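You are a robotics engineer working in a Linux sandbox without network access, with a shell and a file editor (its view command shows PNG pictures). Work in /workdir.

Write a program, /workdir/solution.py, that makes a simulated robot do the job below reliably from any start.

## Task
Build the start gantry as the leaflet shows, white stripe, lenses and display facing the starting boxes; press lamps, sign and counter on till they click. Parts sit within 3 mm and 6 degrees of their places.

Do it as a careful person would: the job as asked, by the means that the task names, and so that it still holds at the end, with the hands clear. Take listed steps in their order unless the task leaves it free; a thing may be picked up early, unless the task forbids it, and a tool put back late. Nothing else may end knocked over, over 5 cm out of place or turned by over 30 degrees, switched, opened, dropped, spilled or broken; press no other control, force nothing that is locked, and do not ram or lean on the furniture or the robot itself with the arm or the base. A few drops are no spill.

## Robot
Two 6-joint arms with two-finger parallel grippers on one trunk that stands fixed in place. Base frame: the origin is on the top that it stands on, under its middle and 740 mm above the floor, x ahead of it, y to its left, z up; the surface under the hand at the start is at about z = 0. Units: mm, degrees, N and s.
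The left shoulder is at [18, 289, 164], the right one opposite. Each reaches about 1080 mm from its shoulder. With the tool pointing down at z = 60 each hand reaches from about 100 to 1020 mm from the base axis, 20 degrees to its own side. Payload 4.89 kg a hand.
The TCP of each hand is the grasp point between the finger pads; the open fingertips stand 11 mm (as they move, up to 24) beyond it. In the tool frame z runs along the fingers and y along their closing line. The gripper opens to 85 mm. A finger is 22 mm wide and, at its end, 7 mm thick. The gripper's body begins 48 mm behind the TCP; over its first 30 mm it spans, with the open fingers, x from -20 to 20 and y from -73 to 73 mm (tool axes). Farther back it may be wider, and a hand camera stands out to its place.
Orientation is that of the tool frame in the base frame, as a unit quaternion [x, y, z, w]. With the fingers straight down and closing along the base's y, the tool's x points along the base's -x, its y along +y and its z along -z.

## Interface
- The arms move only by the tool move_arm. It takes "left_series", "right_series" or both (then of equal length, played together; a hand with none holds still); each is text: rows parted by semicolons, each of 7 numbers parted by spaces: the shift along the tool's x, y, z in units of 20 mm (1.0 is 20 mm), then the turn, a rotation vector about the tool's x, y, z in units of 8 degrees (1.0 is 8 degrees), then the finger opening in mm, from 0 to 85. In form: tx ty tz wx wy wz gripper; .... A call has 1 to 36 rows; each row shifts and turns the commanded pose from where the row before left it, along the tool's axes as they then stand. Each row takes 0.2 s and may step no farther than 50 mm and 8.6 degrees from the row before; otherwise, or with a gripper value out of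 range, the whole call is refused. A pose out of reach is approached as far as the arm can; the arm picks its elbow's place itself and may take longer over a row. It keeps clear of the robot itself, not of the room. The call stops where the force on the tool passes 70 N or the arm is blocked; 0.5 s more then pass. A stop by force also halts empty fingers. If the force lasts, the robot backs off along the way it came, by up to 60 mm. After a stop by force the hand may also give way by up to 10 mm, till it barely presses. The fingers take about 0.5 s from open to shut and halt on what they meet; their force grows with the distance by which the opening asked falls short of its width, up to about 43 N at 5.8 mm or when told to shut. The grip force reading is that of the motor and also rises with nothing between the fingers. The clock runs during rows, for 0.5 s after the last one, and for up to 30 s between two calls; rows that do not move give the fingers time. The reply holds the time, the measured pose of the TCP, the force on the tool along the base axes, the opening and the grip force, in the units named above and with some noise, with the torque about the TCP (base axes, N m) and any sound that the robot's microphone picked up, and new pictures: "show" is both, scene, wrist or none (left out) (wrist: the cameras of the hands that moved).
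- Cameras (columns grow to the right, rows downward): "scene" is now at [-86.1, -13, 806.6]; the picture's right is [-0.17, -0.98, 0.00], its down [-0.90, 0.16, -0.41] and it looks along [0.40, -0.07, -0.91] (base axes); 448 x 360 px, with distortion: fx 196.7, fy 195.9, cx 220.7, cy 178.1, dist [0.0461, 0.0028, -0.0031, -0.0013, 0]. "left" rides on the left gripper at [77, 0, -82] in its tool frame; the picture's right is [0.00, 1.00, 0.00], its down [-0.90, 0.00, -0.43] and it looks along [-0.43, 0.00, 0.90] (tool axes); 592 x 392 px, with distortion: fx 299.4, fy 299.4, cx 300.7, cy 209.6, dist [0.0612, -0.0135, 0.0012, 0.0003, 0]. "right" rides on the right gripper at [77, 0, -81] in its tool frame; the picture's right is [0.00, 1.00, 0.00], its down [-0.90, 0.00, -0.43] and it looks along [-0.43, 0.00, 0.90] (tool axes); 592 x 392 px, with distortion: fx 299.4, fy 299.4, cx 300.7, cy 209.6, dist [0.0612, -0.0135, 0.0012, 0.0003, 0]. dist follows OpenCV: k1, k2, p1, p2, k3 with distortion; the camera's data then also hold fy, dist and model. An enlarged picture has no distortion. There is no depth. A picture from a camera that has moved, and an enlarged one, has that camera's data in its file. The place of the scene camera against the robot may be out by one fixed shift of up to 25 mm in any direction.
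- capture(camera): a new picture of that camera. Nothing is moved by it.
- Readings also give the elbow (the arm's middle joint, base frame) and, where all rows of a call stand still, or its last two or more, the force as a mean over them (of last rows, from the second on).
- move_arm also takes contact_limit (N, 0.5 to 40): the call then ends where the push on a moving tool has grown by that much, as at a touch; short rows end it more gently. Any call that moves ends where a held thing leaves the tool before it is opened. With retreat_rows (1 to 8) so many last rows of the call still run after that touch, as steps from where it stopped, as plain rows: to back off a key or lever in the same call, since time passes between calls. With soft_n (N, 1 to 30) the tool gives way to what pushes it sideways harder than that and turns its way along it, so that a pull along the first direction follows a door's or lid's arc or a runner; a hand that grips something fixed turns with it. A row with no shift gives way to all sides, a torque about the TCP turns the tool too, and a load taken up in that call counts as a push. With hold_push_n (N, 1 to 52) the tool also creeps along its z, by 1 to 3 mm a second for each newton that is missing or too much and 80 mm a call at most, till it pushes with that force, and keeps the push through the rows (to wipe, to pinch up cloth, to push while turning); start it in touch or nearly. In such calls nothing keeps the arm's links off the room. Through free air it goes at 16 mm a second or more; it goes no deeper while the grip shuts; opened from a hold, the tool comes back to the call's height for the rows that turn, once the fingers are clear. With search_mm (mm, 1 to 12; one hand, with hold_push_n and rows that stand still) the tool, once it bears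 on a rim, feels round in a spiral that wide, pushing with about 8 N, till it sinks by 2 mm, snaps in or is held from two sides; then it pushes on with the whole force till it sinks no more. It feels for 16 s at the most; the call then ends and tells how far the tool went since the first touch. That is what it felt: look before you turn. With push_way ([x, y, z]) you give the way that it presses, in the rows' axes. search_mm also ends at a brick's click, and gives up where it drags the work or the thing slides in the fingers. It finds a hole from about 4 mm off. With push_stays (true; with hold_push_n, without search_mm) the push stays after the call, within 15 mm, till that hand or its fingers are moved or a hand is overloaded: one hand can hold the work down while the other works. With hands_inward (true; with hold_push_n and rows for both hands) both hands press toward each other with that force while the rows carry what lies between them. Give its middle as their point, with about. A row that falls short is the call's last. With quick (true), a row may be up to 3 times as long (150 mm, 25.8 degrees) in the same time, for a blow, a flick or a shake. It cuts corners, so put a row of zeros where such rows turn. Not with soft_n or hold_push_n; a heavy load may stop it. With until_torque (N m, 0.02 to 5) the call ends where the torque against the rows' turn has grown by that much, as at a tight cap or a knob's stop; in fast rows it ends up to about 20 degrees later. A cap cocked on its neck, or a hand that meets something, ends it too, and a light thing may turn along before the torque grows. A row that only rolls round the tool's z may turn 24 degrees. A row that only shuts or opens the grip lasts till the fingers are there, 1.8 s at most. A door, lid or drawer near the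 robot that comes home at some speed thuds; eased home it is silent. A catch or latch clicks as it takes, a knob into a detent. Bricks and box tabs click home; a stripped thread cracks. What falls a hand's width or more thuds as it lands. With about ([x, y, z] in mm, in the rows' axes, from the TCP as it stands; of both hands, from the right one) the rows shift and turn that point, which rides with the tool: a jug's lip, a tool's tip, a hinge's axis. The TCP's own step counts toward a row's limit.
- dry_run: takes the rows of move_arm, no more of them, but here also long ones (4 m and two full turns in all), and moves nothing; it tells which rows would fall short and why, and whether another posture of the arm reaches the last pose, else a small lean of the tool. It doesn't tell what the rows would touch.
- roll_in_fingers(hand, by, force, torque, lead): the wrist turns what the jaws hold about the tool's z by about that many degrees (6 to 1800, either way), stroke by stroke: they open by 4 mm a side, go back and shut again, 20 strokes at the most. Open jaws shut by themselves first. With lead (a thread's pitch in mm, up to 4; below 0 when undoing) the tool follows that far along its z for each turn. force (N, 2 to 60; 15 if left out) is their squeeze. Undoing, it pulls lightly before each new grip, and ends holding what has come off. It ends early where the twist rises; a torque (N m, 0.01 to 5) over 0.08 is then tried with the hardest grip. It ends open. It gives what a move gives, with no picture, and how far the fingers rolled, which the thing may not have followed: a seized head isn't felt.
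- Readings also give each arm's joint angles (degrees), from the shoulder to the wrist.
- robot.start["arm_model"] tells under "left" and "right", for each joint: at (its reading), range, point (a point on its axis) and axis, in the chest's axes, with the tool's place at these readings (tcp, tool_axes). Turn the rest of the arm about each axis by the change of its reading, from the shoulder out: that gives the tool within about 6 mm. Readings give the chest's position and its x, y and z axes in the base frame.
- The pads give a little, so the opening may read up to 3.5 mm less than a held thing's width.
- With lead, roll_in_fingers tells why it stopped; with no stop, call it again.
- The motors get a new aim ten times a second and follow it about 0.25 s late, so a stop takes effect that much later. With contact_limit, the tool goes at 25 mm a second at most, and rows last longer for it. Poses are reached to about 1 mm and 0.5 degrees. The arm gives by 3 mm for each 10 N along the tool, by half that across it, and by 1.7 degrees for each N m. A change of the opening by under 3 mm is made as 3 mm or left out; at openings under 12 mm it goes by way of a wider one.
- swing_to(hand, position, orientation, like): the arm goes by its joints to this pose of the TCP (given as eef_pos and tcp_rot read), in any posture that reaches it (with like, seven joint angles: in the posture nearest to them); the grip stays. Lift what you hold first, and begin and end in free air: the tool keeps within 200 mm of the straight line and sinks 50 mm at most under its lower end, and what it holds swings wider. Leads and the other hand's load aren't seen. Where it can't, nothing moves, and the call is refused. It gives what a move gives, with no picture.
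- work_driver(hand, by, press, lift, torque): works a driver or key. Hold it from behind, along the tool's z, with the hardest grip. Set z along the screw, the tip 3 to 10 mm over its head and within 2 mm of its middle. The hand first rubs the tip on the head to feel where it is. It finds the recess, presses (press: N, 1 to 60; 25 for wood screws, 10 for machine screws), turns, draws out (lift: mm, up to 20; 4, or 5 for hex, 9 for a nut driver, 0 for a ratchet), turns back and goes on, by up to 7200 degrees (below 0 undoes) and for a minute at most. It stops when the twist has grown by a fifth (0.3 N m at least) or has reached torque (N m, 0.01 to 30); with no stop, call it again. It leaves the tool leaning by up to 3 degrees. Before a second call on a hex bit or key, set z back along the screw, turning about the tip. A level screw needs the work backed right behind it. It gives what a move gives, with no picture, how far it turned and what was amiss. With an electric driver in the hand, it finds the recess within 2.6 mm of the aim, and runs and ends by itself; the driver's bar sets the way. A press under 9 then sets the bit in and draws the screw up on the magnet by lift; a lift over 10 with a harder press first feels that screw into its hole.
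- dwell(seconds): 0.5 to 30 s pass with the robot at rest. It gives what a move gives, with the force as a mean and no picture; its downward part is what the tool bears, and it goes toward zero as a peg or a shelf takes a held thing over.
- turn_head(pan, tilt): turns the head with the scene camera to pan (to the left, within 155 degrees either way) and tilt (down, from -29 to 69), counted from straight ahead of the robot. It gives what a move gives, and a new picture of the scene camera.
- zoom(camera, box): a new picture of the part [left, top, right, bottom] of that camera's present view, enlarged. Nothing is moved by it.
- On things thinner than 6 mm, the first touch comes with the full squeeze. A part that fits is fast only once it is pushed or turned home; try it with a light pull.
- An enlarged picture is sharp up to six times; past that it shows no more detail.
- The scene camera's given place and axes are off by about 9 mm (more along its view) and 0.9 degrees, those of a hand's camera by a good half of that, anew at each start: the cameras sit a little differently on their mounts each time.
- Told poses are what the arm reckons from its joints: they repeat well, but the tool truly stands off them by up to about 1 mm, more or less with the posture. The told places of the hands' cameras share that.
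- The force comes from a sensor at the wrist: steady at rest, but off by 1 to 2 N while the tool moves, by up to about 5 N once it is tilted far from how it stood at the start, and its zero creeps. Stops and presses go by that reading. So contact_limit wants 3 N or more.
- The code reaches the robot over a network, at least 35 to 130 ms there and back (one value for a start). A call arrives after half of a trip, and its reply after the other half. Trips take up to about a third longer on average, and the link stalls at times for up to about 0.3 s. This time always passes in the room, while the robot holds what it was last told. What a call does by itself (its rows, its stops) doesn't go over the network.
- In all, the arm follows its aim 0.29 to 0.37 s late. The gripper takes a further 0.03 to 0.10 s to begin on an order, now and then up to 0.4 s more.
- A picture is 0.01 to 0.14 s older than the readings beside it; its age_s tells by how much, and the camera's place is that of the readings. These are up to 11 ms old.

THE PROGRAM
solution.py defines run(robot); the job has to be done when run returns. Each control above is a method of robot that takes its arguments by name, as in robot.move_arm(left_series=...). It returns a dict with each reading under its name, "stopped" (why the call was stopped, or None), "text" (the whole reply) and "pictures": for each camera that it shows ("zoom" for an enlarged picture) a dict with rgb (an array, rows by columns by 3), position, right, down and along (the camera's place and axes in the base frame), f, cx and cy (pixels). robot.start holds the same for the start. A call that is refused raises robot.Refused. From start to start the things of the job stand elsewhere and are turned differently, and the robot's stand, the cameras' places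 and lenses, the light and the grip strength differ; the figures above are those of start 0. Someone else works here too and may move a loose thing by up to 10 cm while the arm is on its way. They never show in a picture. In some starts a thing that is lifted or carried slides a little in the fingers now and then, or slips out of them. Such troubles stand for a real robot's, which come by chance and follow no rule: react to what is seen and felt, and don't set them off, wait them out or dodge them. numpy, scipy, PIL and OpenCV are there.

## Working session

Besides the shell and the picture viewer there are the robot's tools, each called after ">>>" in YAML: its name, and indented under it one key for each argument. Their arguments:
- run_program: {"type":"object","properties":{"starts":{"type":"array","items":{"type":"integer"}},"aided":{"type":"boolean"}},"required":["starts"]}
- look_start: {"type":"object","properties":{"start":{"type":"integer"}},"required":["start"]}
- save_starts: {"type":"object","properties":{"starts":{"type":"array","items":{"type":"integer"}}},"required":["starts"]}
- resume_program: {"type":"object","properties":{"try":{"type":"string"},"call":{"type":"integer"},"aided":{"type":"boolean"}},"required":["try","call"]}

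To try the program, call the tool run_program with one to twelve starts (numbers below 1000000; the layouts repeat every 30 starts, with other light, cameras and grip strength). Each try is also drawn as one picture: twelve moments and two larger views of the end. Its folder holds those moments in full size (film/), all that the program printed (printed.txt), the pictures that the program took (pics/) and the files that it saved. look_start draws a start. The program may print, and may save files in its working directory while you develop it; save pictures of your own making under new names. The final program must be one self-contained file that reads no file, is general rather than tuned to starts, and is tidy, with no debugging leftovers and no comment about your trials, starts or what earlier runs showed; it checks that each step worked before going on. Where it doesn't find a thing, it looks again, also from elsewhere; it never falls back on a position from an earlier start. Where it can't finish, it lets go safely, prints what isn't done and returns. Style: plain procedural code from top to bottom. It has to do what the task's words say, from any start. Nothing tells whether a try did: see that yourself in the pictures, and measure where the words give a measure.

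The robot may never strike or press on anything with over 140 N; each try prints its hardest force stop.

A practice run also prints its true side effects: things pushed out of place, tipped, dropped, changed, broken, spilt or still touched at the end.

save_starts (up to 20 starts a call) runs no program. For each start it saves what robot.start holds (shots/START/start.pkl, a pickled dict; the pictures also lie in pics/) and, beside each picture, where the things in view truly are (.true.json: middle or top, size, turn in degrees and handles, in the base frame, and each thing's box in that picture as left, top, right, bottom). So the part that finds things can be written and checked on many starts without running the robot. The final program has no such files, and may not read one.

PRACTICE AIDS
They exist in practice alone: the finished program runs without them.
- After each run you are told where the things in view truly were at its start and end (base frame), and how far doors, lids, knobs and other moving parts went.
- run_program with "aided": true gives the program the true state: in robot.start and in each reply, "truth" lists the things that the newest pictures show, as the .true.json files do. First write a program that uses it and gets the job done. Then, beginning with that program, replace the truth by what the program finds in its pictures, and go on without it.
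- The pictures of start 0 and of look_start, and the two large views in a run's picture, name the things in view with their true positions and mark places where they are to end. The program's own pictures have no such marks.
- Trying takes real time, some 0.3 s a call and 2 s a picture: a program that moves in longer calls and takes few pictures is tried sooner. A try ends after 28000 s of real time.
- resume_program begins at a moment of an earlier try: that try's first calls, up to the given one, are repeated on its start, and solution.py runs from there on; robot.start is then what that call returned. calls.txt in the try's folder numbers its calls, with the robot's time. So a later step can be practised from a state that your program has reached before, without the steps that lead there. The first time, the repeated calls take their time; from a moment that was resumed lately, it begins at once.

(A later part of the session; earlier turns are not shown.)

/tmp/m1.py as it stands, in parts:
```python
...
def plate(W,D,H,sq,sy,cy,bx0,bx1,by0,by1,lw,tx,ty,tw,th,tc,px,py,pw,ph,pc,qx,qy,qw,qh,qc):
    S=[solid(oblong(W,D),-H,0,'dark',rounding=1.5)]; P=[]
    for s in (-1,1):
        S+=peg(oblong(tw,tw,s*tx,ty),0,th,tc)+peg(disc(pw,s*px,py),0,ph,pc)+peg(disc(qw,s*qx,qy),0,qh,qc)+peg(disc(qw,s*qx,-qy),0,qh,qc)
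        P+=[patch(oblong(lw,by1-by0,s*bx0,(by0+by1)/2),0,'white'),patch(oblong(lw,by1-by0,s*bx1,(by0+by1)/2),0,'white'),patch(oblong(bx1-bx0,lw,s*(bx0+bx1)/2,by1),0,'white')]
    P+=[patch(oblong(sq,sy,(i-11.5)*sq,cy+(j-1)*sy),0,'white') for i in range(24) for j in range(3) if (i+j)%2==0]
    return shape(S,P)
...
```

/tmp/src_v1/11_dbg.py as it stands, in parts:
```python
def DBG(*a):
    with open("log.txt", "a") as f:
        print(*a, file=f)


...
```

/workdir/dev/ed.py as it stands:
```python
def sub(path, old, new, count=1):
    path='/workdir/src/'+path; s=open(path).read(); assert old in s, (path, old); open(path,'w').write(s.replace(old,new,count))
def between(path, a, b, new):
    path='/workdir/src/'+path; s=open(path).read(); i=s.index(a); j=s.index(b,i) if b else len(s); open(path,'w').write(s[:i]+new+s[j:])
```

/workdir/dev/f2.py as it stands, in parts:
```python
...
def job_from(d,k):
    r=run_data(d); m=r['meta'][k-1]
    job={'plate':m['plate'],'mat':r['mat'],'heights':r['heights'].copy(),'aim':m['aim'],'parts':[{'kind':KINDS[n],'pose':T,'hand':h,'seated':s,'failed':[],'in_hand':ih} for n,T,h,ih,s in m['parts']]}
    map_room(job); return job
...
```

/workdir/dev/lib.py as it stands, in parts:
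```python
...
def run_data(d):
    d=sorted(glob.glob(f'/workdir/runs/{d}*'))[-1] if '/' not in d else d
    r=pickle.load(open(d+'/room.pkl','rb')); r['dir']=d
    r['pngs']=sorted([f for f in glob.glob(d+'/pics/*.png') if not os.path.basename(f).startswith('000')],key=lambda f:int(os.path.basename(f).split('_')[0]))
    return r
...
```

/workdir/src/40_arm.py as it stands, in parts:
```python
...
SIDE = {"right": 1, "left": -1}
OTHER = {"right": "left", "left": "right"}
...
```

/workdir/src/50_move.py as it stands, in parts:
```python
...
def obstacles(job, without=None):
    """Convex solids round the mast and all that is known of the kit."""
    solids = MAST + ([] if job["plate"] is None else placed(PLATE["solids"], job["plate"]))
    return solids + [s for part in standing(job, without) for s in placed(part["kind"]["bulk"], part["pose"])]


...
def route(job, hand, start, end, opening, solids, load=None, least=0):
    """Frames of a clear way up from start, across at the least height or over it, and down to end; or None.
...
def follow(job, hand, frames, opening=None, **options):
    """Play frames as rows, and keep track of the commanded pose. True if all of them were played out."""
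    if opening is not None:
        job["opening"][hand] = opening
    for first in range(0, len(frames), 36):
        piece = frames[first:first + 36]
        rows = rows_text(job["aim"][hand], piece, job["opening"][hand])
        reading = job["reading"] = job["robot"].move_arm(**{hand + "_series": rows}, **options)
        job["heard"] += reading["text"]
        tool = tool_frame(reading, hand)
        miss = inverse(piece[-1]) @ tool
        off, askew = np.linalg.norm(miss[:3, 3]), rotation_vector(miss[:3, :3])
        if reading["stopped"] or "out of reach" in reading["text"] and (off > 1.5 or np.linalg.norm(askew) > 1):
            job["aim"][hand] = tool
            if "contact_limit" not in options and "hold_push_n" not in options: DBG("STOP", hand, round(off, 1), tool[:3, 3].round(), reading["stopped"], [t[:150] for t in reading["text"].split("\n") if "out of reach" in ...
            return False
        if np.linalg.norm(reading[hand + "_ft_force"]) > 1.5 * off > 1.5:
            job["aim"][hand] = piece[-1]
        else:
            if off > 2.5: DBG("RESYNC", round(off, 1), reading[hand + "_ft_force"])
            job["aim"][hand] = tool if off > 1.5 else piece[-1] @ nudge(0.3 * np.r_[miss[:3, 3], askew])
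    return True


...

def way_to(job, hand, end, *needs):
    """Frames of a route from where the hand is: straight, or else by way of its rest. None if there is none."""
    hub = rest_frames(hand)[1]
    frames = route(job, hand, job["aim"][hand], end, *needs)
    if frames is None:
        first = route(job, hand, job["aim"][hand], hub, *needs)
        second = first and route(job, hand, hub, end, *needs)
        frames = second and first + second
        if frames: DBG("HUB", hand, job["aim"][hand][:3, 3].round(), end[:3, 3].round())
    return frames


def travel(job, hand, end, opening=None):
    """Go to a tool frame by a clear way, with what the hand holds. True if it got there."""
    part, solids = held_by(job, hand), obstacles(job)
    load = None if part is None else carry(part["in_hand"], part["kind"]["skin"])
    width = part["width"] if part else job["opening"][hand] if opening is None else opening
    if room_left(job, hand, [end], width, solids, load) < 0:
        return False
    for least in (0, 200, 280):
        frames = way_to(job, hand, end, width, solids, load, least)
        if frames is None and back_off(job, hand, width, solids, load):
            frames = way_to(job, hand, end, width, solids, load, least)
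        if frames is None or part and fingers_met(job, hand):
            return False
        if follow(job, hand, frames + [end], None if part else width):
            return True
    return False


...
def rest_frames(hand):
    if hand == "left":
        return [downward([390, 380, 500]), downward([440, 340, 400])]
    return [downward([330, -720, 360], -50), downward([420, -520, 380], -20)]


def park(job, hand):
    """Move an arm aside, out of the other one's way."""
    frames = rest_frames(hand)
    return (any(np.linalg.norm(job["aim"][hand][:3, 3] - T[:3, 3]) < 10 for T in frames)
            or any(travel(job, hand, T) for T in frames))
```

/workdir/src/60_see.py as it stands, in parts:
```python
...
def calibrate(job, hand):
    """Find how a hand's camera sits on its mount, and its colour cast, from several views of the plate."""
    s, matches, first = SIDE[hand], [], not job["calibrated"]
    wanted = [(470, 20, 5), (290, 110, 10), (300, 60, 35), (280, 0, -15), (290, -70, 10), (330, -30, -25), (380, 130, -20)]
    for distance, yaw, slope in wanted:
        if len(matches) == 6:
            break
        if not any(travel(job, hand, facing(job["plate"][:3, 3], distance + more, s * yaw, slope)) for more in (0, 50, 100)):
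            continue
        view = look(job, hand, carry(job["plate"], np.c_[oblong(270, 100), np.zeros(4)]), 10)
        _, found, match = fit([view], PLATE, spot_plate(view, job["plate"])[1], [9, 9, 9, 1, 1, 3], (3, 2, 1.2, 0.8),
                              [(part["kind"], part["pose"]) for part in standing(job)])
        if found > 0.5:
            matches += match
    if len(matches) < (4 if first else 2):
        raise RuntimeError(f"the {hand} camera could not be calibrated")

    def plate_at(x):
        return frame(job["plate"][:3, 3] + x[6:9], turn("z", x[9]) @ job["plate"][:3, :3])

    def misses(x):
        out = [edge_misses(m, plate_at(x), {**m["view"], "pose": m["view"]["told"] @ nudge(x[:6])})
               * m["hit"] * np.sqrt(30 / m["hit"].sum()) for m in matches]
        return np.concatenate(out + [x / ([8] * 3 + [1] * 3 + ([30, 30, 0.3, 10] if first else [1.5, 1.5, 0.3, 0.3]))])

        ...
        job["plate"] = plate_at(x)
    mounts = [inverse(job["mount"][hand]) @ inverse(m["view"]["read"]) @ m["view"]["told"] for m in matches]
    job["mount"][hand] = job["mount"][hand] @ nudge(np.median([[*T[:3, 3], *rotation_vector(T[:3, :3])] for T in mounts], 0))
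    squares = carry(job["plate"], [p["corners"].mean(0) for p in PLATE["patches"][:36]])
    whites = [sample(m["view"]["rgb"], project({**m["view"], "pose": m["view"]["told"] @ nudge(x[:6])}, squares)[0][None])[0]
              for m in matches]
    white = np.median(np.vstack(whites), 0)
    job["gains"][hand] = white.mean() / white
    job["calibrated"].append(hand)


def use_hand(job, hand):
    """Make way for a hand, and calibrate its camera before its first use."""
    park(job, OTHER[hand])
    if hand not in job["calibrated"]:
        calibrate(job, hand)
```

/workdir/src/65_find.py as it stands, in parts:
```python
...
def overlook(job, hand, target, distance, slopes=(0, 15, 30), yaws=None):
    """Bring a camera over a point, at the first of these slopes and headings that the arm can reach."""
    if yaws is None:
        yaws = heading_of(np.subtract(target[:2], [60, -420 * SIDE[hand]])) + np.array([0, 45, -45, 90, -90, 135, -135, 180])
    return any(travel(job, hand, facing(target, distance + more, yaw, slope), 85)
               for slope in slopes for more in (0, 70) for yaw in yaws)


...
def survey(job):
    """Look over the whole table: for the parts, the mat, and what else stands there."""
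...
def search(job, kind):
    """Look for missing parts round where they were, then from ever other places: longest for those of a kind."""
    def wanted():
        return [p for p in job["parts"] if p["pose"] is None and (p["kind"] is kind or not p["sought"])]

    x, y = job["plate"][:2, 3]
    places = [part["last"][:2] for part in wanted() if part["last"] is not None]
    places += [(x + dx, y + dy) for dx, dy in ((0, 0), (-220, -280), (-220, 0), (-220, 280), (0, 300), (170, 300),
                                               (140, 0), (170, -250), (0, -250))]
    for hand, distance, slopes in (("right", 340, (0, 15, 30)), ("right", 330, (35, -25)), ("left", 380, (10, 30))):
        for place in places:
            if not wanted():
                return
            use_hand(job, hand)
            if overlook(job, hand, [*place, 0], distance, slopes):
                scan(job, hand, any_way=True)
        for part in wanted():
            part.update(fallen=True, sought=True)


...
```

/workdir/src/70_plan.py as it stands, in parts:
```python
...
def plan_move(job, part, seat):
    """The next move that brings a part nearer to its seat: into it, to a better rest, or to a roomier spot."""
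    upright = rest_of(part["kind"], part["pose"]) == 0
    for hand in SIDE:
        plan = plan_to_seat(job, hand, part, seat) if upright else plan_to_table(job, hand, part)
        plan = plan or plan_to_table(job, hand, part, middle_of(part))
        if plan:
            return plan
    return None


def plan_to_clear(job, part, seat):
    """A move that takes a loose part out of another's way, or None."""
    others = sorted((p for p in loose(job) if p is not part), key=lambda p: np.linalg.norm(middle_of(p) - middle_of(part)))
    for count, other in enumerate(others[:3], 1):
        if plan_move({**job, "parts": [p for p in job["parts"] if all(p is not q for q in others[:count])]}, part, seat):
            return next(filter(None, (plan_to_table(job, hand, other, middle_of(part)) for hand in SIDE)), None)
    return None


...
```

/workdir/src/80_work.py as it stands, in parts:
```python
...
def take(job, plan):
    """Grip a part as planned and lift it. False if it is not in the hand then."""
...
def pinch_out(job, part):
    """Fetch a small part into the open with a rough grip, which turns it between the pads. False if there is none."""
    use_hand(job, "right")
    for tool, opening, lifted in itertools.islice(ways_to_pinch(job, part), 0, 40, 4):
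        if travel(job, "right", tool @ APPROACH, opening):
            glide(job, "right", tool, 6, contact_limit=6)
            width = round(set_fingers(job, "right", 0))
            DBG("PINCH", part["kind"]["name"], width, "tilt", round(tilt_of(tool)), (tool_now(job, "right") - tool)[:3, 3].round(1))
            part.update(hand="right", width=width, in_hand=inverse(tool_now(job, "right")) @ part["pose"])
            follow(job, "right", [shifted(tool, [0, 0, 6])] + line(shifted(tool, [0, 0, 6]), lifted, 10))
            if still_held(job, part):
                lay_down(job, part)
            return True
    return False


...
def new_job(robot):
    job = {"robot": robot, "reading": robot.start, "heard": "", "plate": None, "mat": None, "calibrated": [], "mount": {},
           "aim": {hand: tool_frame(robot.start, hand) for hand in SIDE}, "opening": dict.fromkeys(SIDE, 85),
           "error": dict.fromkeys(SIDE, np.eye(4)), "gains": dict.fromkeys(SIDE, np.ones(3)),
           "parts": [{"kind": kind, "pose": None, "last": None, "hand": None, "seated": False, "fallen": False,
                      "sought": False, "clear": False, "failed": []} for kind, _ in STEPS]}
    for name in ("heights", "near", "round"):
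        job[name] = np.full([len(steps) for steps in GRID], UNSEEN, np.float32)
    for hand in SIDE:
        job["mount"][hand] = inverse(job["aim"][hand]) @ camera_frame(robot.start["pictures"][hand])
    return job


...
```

```bash
cd /workdir; cat > /tmp/e.py <<'EOF'
exec(open('dev/ed.py').read())
between('50_move.py','def way_to(job','def travel(job','''def way_back(job, hand, *needs):
    """Frames of a route to a hand's rest, if need be back over the places that it came from. None if there is none."""
    frames, at, hub = [], job["aim"][hand], rest_frames(hand)[1]
    home = route(job, hand, at, hub, *needs)
    for stop in job["trail"][hand][:-4:-1]:
        leg = None if home else route(job, hand, at, stop, *needs)
        if leg:
            DBG("BACK by", hand, at[:3, 3].round(), stop[:3, 3].round())
            frames, at, home = frames + leg, stop, route(job, hand, stop, hub, *needs)
    return home and frames + home


def way_to(job, hand, end, *needs):
    """Frames of a route from where the hand is: straight, or else by way of its rest. None if there is none."""
    frames = route(job, hand, job["aim"][hand], end, *needs)
    if frames is None:
        second = route(job, hand, rest_frames(hand)[1], end, *needs)
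        first = second and way_back(job, hand, *needs)
        frames = first and first + second
        if frames: DBG("HUB", hand, job["aim"][hand][:3, 3].round(), end[:3, 3].round())
    return frames


''')
sub('50_move.py','''            return False
        if follow(job, hand, frames + [end], None if part else width):''','''            return False
        job["trail"][hand].append(job["aim"][hand])
        if follow(job, hand, frames + [end], None if part else width):''')
sub('60_see.py','''    """Find how a hand's camera sits on its mount, and its colour cast, from several views of the plate."""''','''    """Find how a hand's camera sits on its mount, and its colour cast, from views of the plate. False if too few show it."""''')
sub('60_see.py','''        raise RuntimeError(f"the {hand} camera could not be calibrated")
''','''        return False
''')
sub('60_see.py','''    job["calibrated"].append(hand)
''','''    job["calibrated"].append(hand)
    return True
''')
sub('60_see.py','''    """Make way for a hand, and calibrate its camera before its first use."""
    park(job, OTHER[hand])
    if hand not in job["calibrated"]:
        calibrate(job, hand)''','''    """Make way for a hand, and calibrate its camera before its first use. False if the work has to do without it."""
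    park(job, OTHER[hand])
    if hand in job["hands"] and hand not in job["calibrated"] and not calibrate(job, hand):
        print(f"The {hand} camera could not be calibrated.")
        job["hands"].remove(hand)
    return hand in job["hands"]''')
sub('65_find.py','''            use_hand(job, hand)
            if overlook(job, hand, [*place, 0], distance, slopes):''','''            if use_hand(job, hand) and overlook(job, hand, [*place, 0], distance, slopes):''')
sub('70_plan.py','''    for hand in SIDE:
        plan = plan_to_seat''','''    for hand in job["hands"]:
        plan = plan_to_seat''')
sub('70_plan.py','''for hand in SIDE)), None)''','''for hand in job["hands"])), None)''')
sub('80_work.py','''    use_hand(job, hand)
    if take(job, plan):''','''    if use_hand(job, hand) and take(job, plan):''')
sub('80_work.py','''    job = {"robot": robot, "reading": robot.start, "heard": "", "plate": None, "mat": None, "calibrated": [], "mount": {},
''','''    job = {"robot": robot, "reading": robot.start, "heard": "", "plate": None, "mat": None,
           "hands": list(SIDE), "calibrated": [], "mount": {}, "trail": {hand: [] for hand in SIDE},
''')
sub('80_work.py','''    use_hand(job, "right")
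    survey(job)''','''    if not calibrate(job, "right"):
        raise RuntimeError("the right camera could not be calibrated")
    survey(job)''')
EOF
python3 /tmp/e.py; sh dev/build.sh dev/t_all.py; sed -i "s/job={'plate':m\['plate'\],/job={'hands':list(SIDE),'trail':{h:[] for h in SIDE},'plate':m['plate'],/" dev/f2.py
cat > /tmp/t1.py <<'EOF'
__name__='x'
exec(open('/workdir/dev/f2.py').read())
import time
r=run_data('037_start74')
job=job_from('037_start74',len(r['meta']))
hand='right'
job['trail'][hand]=[r['meta'][88]['aim']['right']]
solids=obstacles(job)
for T in rest_frames(hand):
    t=time.time(); w=way_to(job,hand,T,85,solids,None,0); print(w and len(w), time.time()-t)
EOF
python3 /tmp/t1.py; cat dev/final.py; cat src/11_dbg.py src/90_run.py
```

```text
65 0.4365098476409912
60 0.4035356044769287
import glob,re,subprocess
src=''.join(open(f).read() for f in sorted(glob.glob('/workdir/src/[0-8]*.py')) if '11_dbg' not in f)
src=re.sub(r'    def note\(what\):\n.*\n\n','',src)
src=''.join(l for l in src.splitlines(True) if not re.match(r'\s*(if .*: )?(DBG|note)\(',l))
src=src.replace('def work(job):\n','def run(robot):\n    job = new_job(robot)\n')
assert 'DBG' not in src and 'pic(' not in src
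open('/workdir/solution.py','w').write(src)
subprocess.run(['python3','-m','py_compile','/workdir/solution.py'],check=True)


def DBG(*a):
    with open("log.txt", "a") as f:
        print(*a, file=f)


def pic(job):
    return f"#{len(job.get('meta', []))}"


def run(robot):
    work(new_job(robot))
```

>>> run_program:
  starts: [74,104,92,98,99,100,101,102]
  aided: true

```text
start 74: the program ran to its end; ended at 895 s after 506 calls; force stops 0; side effects: none; picture: runs/038_start74/film.png
truly, at the start (base frame, mm): striped barrier middle [92.0, 71.0, 15.0], turned -7.0 degrees; tyre stack middle [420.0, 15.0, 17.0], turned 112.0 degrees; lattice tower middle [363.0, 152.0, 70.0], turned -78.0 degrees; striped barrier middle [454.0, -168.0, 17.0], turned 116.0 degrees; tyre stack middle [118.0, -249.0, 15.0], turned 0.0 degrees; lattice tower middle [425.0, -377.0, 70.0], turned -78.0 degrees; blue gantry beam middle [195.0, -200.0, 16.0], turned -94.0 degrees; red start lamp middle [453.0, -65.0, 13.0], turned 18.0 degrees; yellow start lamp middle [198.0, -13.0, 13.0], turned 157.0 degrees; green start lamp middle [594.0, 168.0, 11.0], turned -136.0 degrees; chequered sign middle [347.0, -331.0, 8.0], turned 83.0 degrees; purple lap counter middle [413.0, -434.0, 11.0], turned 27.0 degrees; gantry leaflet middle [614.0, -125.0, 133.0], turned -90.0 degrees; teal body shell middle [309.0, 340.0, 24.0], turned -93.0 degrees; start plate middle [315.0, -125.0, 19.0], turned -90.0 degrees; red top deck middle [395.0, 450.0, 14.0], turned -90.0 degrees
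truly, at the end (base frame, mm): striped barrier middle [315.0, -223.0, 29.0], turned 90.0 degrees; tyre stack middle [279.0, 3.0, 29.0], turned 180.0 degrees; lattice tower middle [343.0, 3.0, 82.0], turned -90.0 degrees; striped barrier middle [315.0, -27.0, 29.0], turned 90.0 degrees; tyre stack middle [279.0, -253.0, 29.0], turned 16.0 degrees; lattice tower middle [343.0, -253.0, 82.0], turned -90.0 degrees; blue gantry beam middle [343.0, -125.0, 148.0], turned -90.0 degrees; red start lamp middle [341.0, -91.0, 168.0], turned -90.0 degrees; yellow start lamp middle [341.0, -125.0, 168.0], turned -90.0 degrees; green start lamp middle [341.0, -159.0, 168.0], turned -90.0 degrees; chequered sign middle [343.0, -40.0, 177.0], turned 90.0 degrees; purple lap counter middle [343.0, -210.0, 170.0], turned -90.0 degrees
The barrier was missed by the fingers.
The start gantry is built.

start 104: the program ran to its end; ended at 862 s after 505 calls; force stops 0; side effects: none; picture: runs/038_start104/film.png
truly, at the start (base frame, mm): striped barrier middle [92.0, 71.0, 15.0], turned -7.0 degrees; tyre stack middle [420.0, 15.0, 17.0], turned 112.0 degrees; lattice tower middle [363.0, 152.0, 70.0], turned -78.0 degrees; striped barrier middle [454.0, -168.0, 17.0], turned 116.0 degrees; tyre stack middle [118.0, -249.0, 15.0], turned 0.0 degrees; lattice tower middle [425.0, -377.0, 70.0], turned -78.0 degrees; blue gantry beam middle [195.0, -200.0, 16.0], turned -94.0 degrees; red start lamp middle [453.0, -65.0, 13.0], turned 18.0 degrees; yellow start lamp middle [198.0, -13.0, 13.0], turned 157.0 degrees; green start lamp middle [594.0, 168.0, 11.0], turned -136.0 degrees; chequered sign middle [347.0, -331.0, 8.0], turned 83.0 degrees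; purple lap counter middle [413.0, -434.0, 11.0], turned 27.0 degrees; gantry leaflet middle [614.0, -125.0, 133.0], turned -90.0 degrees; teal body shell middle [309.0, 340.0, 24.0], turned -93.0 degrees; start plate middle [315.0, -125.0, 19.0], turned -90.0 degrees
truly, at the end (base frame, mm): striped barrier middle [315.0, -223.0, 29.0], turned -90.0 degrees; tyre stack middle [279.0, 3.0, 29.0], turned -179.0 degrees; lattice tower middle [343.0, 3.0, 82.0], turned -90.0 degrees; striped barrier middle [315.0, -27.0, 29.0], turned 90.0 degrees; tyre stack middle [279.0, -253.0, 29.0], turned 18.0 degrees; lattice tower middle [343.0, -253.0, 82.0], turned -90.0 degrees; blue gantry beam middle [343.0, -125.0, 148.0], turned -90.0 degrees; red start lamp middle [341.0, -91.0, 168.0], turned -90.0 degrees; yellow start lamp middle [341.0, -125.0, 168.0], turned -90.0 degrees; green start lamp middle [341.0, -159.0, 168.0], turned -90.0 degrees; chequered sign middle [343.0, -40.0, 177.0], turned 90.0 degrees; purple lap counter middle [344.0, -210.0, 170.0], turned -90.0 degrees
The start gantry is built.

start 92: the program ran to its end; ended at 713 s after 479 calls; force stops 0; side effects: none; picture: runs/038_start92/film.png
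truly, at the start (base frame, mm): striped barrier middle [509.0, 74.0, 17.0], turned 87.0 degrees; tyre stack middle [376.0, -3.0, 17.0], turned 80.0 degrees; lattice tower middle [505.0, -102.0, 70.0], turned -78.0 degrees; striped barrier middle [508.0, -238.0, 17.0], turned -32.0 degrees; tyre stack middle [253.0, -477.0, 17.0], turned -121.0 degrees; lattice tower middle [379.0, -475.0, 70.0], turned -119.0 degrees; blue gantry beam middle [202.0, -80.0, 16.0], turned 178.0 degrees; red start lamp middle [256.0, 2.0, 13.0], turned 121.0 degrees; yellow start lamp middle [142.0, -297.0, 11.0], turned -145.0 degrees; green start lamp middle [236.0, -219.0, 13.0], turned -62.0 degrees; chequered sign middle [233.0, -395.0, 8.0], turned -27.0 degrees; purple lap counter middle [182.0, -543.0, 11.0], turned -105.0 degrees; gantry leaflet middle [665.0, -268.0, 133.0], turned -90.0 degrees; teal body shell middle [359.0, 190.0, 24.0], turned -93.0 degrees
truly, at the end (base frame, mm): striped barrier middle [365.0, -373.0, 29.0], turned 90.0 degrees; tyre stack middle [329.0, -147.0, 29.0], turned 141.0 degrees; lattice tower middle [393.0, -147.0, 82.0], turned -90.0 degrees; striped barrier middle [365.0, -177.0, 29.0], turned -90.0 degrees; lattice tower middle [393.0, -403.0, 82.0], turned -90.0 degrees; blue gantry beam middle [393.0, -275.0, 148.0], turned -90.0 degrees; red start lamp middle [391.0, -241.0, 168.0], turned -90.0 degrees; yellow start lamp middle [391.0, -275.0, 168.0], turned -89.0 degrees; green start lamp middle [391.0, -309.0, 168.0], turned -90.0 degrees; chequered sign middle [393.0, -190.0, 177.0], turned -90.0 degrees; purple lap counter middle [393.0, -360.0, 170.0], turned -90.0 degrees; kit chassis middle [355.0, 425.0, 70.0], turned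 -90.0 degrees
The start gantry is built.

start 98: the program ran to its end; ended at 802 s after 502 calls; force stops 0; side effects: none; picture: runs/038_start98/film.png
truly, at the start (base frame, mm): striped barrier middle [443.0, 219.0, 17.0], turned 8.0 degrees; tyre stack middle [343.0, 87.0, 17.0], turned 149.0 degrees; lattice tower middle [308.0, 140.0, 70.0], turned -112.0 degrees; striped barrier middle [413.0, -324.0, 17.0], turned -101.0 degrees; tyre stack middle [423.0, -209.0, 17.0], turned 84.0 degrees; lattice tower middle [303.0, -365.0, 70.0], turned -106.0 degrees; blue gantry beam middle [184.0, 11.0, 16.0], turned -88.0 degrees; red start lamp middle [105.0, -63.0, 11.0], turned -44.0 degrees; yellow start lamp middle [246.0, 262.0, 13.0], turned 127.0 degrees; green start lamp middle [207.0, -215.0, 13.0], turned -117.0 degrees; chequered sign middle [434.0, -131.0, 8.0], turned -145.0 degrees; purple lap counter middle [419.0, -450.0, 11.0], turned 40.0 degrees; gantry leaflet middle [617.0, -113.0, 133.0], turned -90.0 degrees; start plate middle [315.0, -125.0, 19.0], turned -90.0 degrees
truly, at the end (base frame, mm): striped barrier middle [315.0, -27.0, 29.0], turned -90.0 degrees; tyre stack middle [279.0, 3.0, 29.0], turned -99.0 degrees; lattice tower middle [343.0, 3.0, 82.0], turned -90.0 degrees; striped barrier middle [315.0, -223.0, 29.0], turned -90.0 degrees; tyre stack middle [279.0, -253.0, 29.0], turned -13.0 degrees; lattice tower middle [343.0, -252.0, 82.0], turned -90.0 degrees; blue gantry beam middle [344.0, -124.0, 148.0], turned -90.0 degrees; red start lamp middle [342.0, -90.0, 168.0], turned -90.0 degrees; yellow start lamp middle [342.0, -124.0, 168.0], turned -90.0 degrees; green start lamp middle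 [342.0, -158.0, 168.0], turned -90.0 degrees; chequered sign middle [344.0, -39.0, 177.0], turned -90.0 degrees; purple lap counter middle [344.0, -209.0, 170.0], turned -90.0 degrees
The start gantry is built.

start 99: the program ran to its end; ended at 824 s after 495 calls; force stops 0; side effects: none; picture: runs/038_start99/film.png
truly, at the start (base frame, mm): striped barrier middle [484.0, -413.0, 17.0], turned -34.0 degrees; tyre stack middle [472.0, -320.0, 17.0], turned 156.0 degrees; lattice tower middle [381.0, -181.0, 70.0], turned -60.0 degrees; striped barrier middle [613.0, -651.0, 15.0], turned 91.0 degrees; lattice tower middle [406.0, -614.0, 70.0], turned -65.0 degrees; blue gantry beam middle [177.0, -369.0, 15.0], turned -83.0 degrees; red start lamp middle [478.0, -129.0, 13.0], turned 85.0 degrees; yellow start lamp middle [146.0, -144.0, 11.0], turned -11.0 degrees; green start lamp middle [251.0, -291.0, 13.0], turned -145.0 degrees; chequered sign middle [260.0, -694.0, 8.0], turned -24.0 degrees; purple lap counter middle [251.0, -612.0, 11.0], turned 167.0 degrees; teal body shell middle [359.0, 90.0, 24.0], turned -93.0 degrees; gold thumb nut middle [375.0, 172.0, 8.0], turned -90.0 degrees; red top deck middle [445.0, 200.0, 14.0], turned -90.0 degrees; gantry leaflet middle [664.0, -375.0, 133.0], turned -90.0 degrees; deck rest middle [445.0, 200.0, 8.0], turned -90.0 degrees
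truly, at the end (base frame, mm): striped barrier middle [365.0, -277.0, 29.0], turned -90.0 degrees; tyre stack middle [329.0, -247.0, 29.0], turned -123.0 degrees; lattice tower middle [393.0, -247.0, 82.0], turned -90.0 degrees; lattice tower middle [393.0, -503.0, 82.0], turned -90.0 degrees; blue gantry beam middle [393.0, -376.0, 148.0], turned -90.0 degrees; red start lamp middle [391.0, -342.0, 168.0], turned -90.0 degrees; yellow start lamp middle [391.0, -376.0, 168.0], turned -90.0 degrees; green start lamp middle [391.0, -410.0, 168.0], turned -90.0 degrees; chequered sign middle [393.0, -291.0, 177.0], turned -90.0 degrees; purple lap counter middle [393.0, -461.0, 170.0], turned -90.0 degrees; kit chassis middle [355.0, 325.0, 70.0], turned -90.0 degrees
The start gantry is built.

start 100: the program ran to its end; ended at 740 s after 457 calls; force stops 0; side effects: none; picture: runs/038_start100/film.png
truly, at the start (base frame, mm): striped barrier middle [427.0, 69.0, 17.0], turned -174.0 degrees; tyre stack middle [350.0, 115.0, 17.0], turned -133.0 degrees; lattice tower middle [365.0, 51.0, 70.0], turned -103.0 degrees; striped barrier middle [320.0, -403.0, 17.0], turned -174.0 degrees; lattice tower middle [476.0, -435.0, 70.0], turned -103.0 degrees; blue gantry beam middle [134.0, -180.0, 14.0], turned 92.0 degrees; red start lamp middle [163.0, 28.0, 11.0], turned 26.0 degrees; yellow start lamp middle [487.0, -135.0, 13.0], turned -121.0 degrees; green start lamp middle [462.0, -44.0, 13.0], turned 153.0 degrees; chequered sign middle [498.0, -286.0, 8.0], turned 124.0 degrees; gantry leaflet middle [664.0, -175.0, 133.0], turned -90.0 degrees; start plate middle [365.0, -175.0, 19.0], turned -90.0 degrees
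truly, at the end (base frame, mm): striped barrier middle [365.0, -77.0, 29.0], turned -90.0 degrees; tyre stack middle [329.0, -47.0, 29.0], turned -103.0 degrees; lattice tower middle [393.0, -47.0, 82.0], turned -90.0 degrees; striped barrier middle [365.0, -273.0, 29.0], turned -90.0 degrees; tyre stack middle [329.0, -303.0, 29.0], turned -39.0 degrees; lattice tower middle [393.0, -303.0, 82.0], turned -90.0 degrees; blue gantry beam middle [393.0, -176.0, 148.0], turned -90.0 degrees; red start lamp middle [391.0, -142.0, 168.0], turned -90.0 degrees; yellow start lamp middle [391.0, -176.0, 168.0], turned -90.0 degrees; green start lamp middle [391.0, -210.0, 168.0], turned -90.0 degrees; chequered sign middle [393.0, -91.0, 177.0], turned -90.0 degrees; purple lap counter middle [393.0, -261.0, 170.0], turned -90.0 degrees
The start gantry is built.

start 101: the program ran to its end; ended at 731 s after 485 calls; force stops 0; side effects: none; picture: runs/038_start101/film.png
truly, at the start (base frame, mm): striped barrier middle [497.0, 173.0, 17.0], turned 80.0 degrees; tyre stack middle [333.0, 94.0, 17.0], turned 168.0 degrees; lattice tower middle [478.0, 89.0, 70.0], turned -108.0 degrees; striped barrier middle [158.0, -270.0, 16.0], turned 145.0 degrees; tyre stack middle [380.0, -390.0, 17.0], turned -5.0 degrees; lattice tower middle [446.0, -407.0, 70.0], turned -87.0 degrees; blue gantry beam middle [234.0, -173.0, 16.0], turned -89.0 degrees; red start lamp middle [317.0, 22.0, 13.0], turned 172.0 degrees; yellow start lamp middle [477.0, 13.0, 13.0], turned -161.0 degrees; green start lamp middle [262.0, 97.0, 13.0], turned 53.0 degrees; purple lap counter middle [399.0, -463.0, 11.0], turned -177.0 degrees; gantry leaflet middle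 [664.0, -175.0, 133.0], turned -90.0 degrees; teal body shell middle [359.0, 290.0, 24.0], turned -93.0 degrees; red top deck middle [445.0, 400.0, 14.0], turned -90.0 degrees; deck rest middle [445.0, 400.0, 8.0], turned -90.0 degrees
truly, at the end (base frame, mm): striped barrier middle [365.0, -77.0, 29.0], turned -90.0 degrees; tyre stack middle [329.0, -47.0, 29.0], turned -139.0 degrees; lattice tower middle [393.0, -47.0, 82.0], turned -90.0 degrees; striped barrier middle [365.0, -273.0, 29.0], turned 90.0 degrees; tyre stack middle [329.0, -303.0, 29.0], turned -51.0 degrees; lattice tower middle [393.0, -303.0, 82.0], turned -90.0 degrees; blue gantry beam middle [394.0, -175.0, 148.0], turned -90.0 degrees; red start lamp middle [392.0, -141.0, 168.0], turned -90.0 degrees; yellow start lamp middle [392.0, -175.0, 168.0], turned -90.0 degrees; green start lamp middle [392.0, -209.0, 168.0], turned -90.0 degrees; chequered sign middle [394.0, -90.0, 177.0], turned -90.0 degrees; purple lap counter middle [394.0, -260.0, 170.0], turned -90.0 degrees
The start gantry is built.

start 102: the program ran to its end; ended at 794 s after 528 calls; force stops 0; side effects: none; picture: runs/038_start102/film.png
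truly, at the start (base frame, mm): striped barrier middle [162.0, -143.0, 16.0], turned 47.0 degrees; tyre stack middle [43.0, -93.0, 15.0], turned 32.0 degrees; lattice tower middle [358.0, 28.0, 70.0], turned -84.0 degrees; striped barrier middle [485.0, -319.0, 17.0], turned 159.0 degrees; tyre stack middle [490.0, -441.0, 17.0], turned 128.0 degrees; lattice tower middle [372.0, -468.0, 70.0], turned -81.0 degrees; blue gantry beam middle [245.0, -270.0, 16.0], turned -91.0 degrees; red start lamp middle [111.0, -32.0, 11.0], turned -31.0 degrees; yellow start lamp middle [306.0, 100.0, 13.0], turned -87.0 degrees; chequered sign middle [398.0, -391.0, 8.0], turned -172.0 degrees; purple lap counter middle [97.0, -232.0, 9.0], turned -4.0 degrees; gantry leaflet middle [656.0, -150.0, 133.0], turned -91.0 degrees; start plate middle [365.0, -175.0, 19.0], turned -90.0 degrees; teal body shell middle [359.0, 290.0, 24.0], turned -93.0 degrees
truly, at the end (base frame, mm): striped barrier middle [365.0, -77.0, 29.0], turned 90.0 degrees; tyre stack middle [329.0, -47.0, 29.0], turned 47.0 degrees; lattice tower middle [393.0, -46.0, 82.0], turned -90.0 degrees; striped barrier middle [365.0, -273.0, 29.0], turned 90.0 degrees; tyre stack middle [329.0, -302.0, 29.0], turned 59.0 degrees; lattice tower middle [393.0, -303.0, 82.0], turned -90.0 degrees; blue gantry beam middle [393.0, -174.0, 148.0], turned -90.0 degrees; red start lamp middle [392.0, -140.0, 168.0], turned -91.0 degrees; yellow start lamp middle [391.0, -174.0, 168.0], turned -90.0 degrees; green start lamp middle [391.0, -208.0, 168.0], turned -90.0 degrees; chequered sign middle [394.0, -89.0, 177.0], turned -90.0 degrees; purple lap counter middle [393.0, -259.0, 170.0], turned -90.0 degrees
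The sign slipped out of the fingers.
The lap counter is not where it was seen.
The start gantry is built.
```

```bash
cd /workdir; grep -E "STOP|NO |FAILED|BLOCKED|PLATE|UNSEATED|BACK|HUB|MISSED|SOUND|SEARCH|AGAIN|SHOVE|PINCH" runs/038*/log.txt | cut -c1-220; grep -B6 -A8 MISSED runs/038_start74/log.txt | cut -c1-200
```

```text
runs/038_start101/log.txt:   AGAIN [-0.6 -0.5 -0.1] 2.9 
runs/038_start101/log.txt:NO PLAN sign [ 189. -382.    7.]
runs/038_start101/log.txt:NO PLAN lap counter [ 399. -463.   11.]
runs/038_start102/log.txt:STOP right 133.1 [ 417. -386.  102.] stopped in row 9 (right hand): the held thing left the tool; the commanded pose is now the measured one []
runs/038_start102/log.txt:HUB right [403. 140. 233.] [316. 138. 211.]
runs/038_start104/log.txt:HUB right [560. 167. 204.] [ 330. -720.  360.]
runs/038_start104/log.txt:HUB right [ 330. -720.  360.] [452.  96. 206.]
runs/038_start104/log.txt:NO PLAN sign [ 347. -332.    8.]
runs/038_start104/log.txt:BACK by right [330. 162. 201.] [339. 129.  72.]
runs/038_start104/log.txt:HUB right [330. 162. 201.] [ 330. -720.  360.]
runs/038_start104/log.txt:   AGAIN [0.3 0.4 1.4] 6.6 
runs/038_start74/log.txt:MISSED barrier 0.0
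runs/038_start74/log.txt:HUB right [561. 166. 203.] [ 330. -720.  360.]
runs/038_start74/log.txt:NO PLAN sign [ 346. -332.    8.]
runs/038_start74/log.txt:HUB right [448. 158. 201.] [ 330. -720.  360.]
runs/038_start92/log.txt:   AGAIN [0.3 0.4 4.9] 0.9 
runs/038_start92/log.txt:   SEARCH  it sank and bears again, or is held fro [ 1.   1.8 -0. ] 1.2 snap
runs/038_start98/log.txt:   AGAIN [ 0.  -0.8 15.9] 0.5 
runs/038_start98/log.txt:   SEARCH  it sank and bears again, or is held fro [-0.3 -1.5 -1. ] 1.0 
runs/038_start98/log.txt:   AGAIN [-0.1  0.5  1.2] 5.2 
runs/038_start99/log.txt:   AGAIN [ 0.4  0.4 -0.3] 3.2 
runs/038_start99/log.txt:   AGAIN [0.6 0.3 4.4] 1.1 
runs/038_start99/log.txt:   SEARCH  [-1.6 -3.4  2.2] 7.4 
runs/038_start99/log.txt:   AGAIN [1.  0.2 1.4] 7.9 
spot tower [ 425. -382.   70.] 0.49 [(299, 0.87)]
take barrier r #36 [ 454. -169.   16.] 0.9 0.1 0.4 tilt 1 seat
  support #40 0.83 [0.  0.4 0. ] 0.0
   lower [ 0.4 -0.2 -0.4] 5.0 
  seated #42 barrier 0.89 0.3 0.1
take barrier r #45 [92. 70. 15.] 0.88 0.3 0.3 tilt 0 seat
MISSED barrier 0.0
  TRUTH #46 118s striped barrier [98.0, -6.0, 15.0] -7.0 0 off 218
  try #47 barrier [98. -6. 17.] 0.78 [(312, 0.9), (174, 0.69), (143, 0.74)]
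spot barrier [98. -6. 17.] 0.78 [(312, 0.9), (174, 0.69), (143, 0.74)]
  fallen #51 3 [(877, 0.85, 0)] [98.5 -6.9 14.1] [ 0. -0.  1.]
take barrier r #52 [98. -7. 14.] 0.85 0.1 0.2 tilt 15 seat
  support #56 0.89 [ 0.1 -0.   0. ] 0.0
   lower [-0.1  0.1 -0.1] 5.3 
  seated #58 barrier 0.88 0.2 0.1
```

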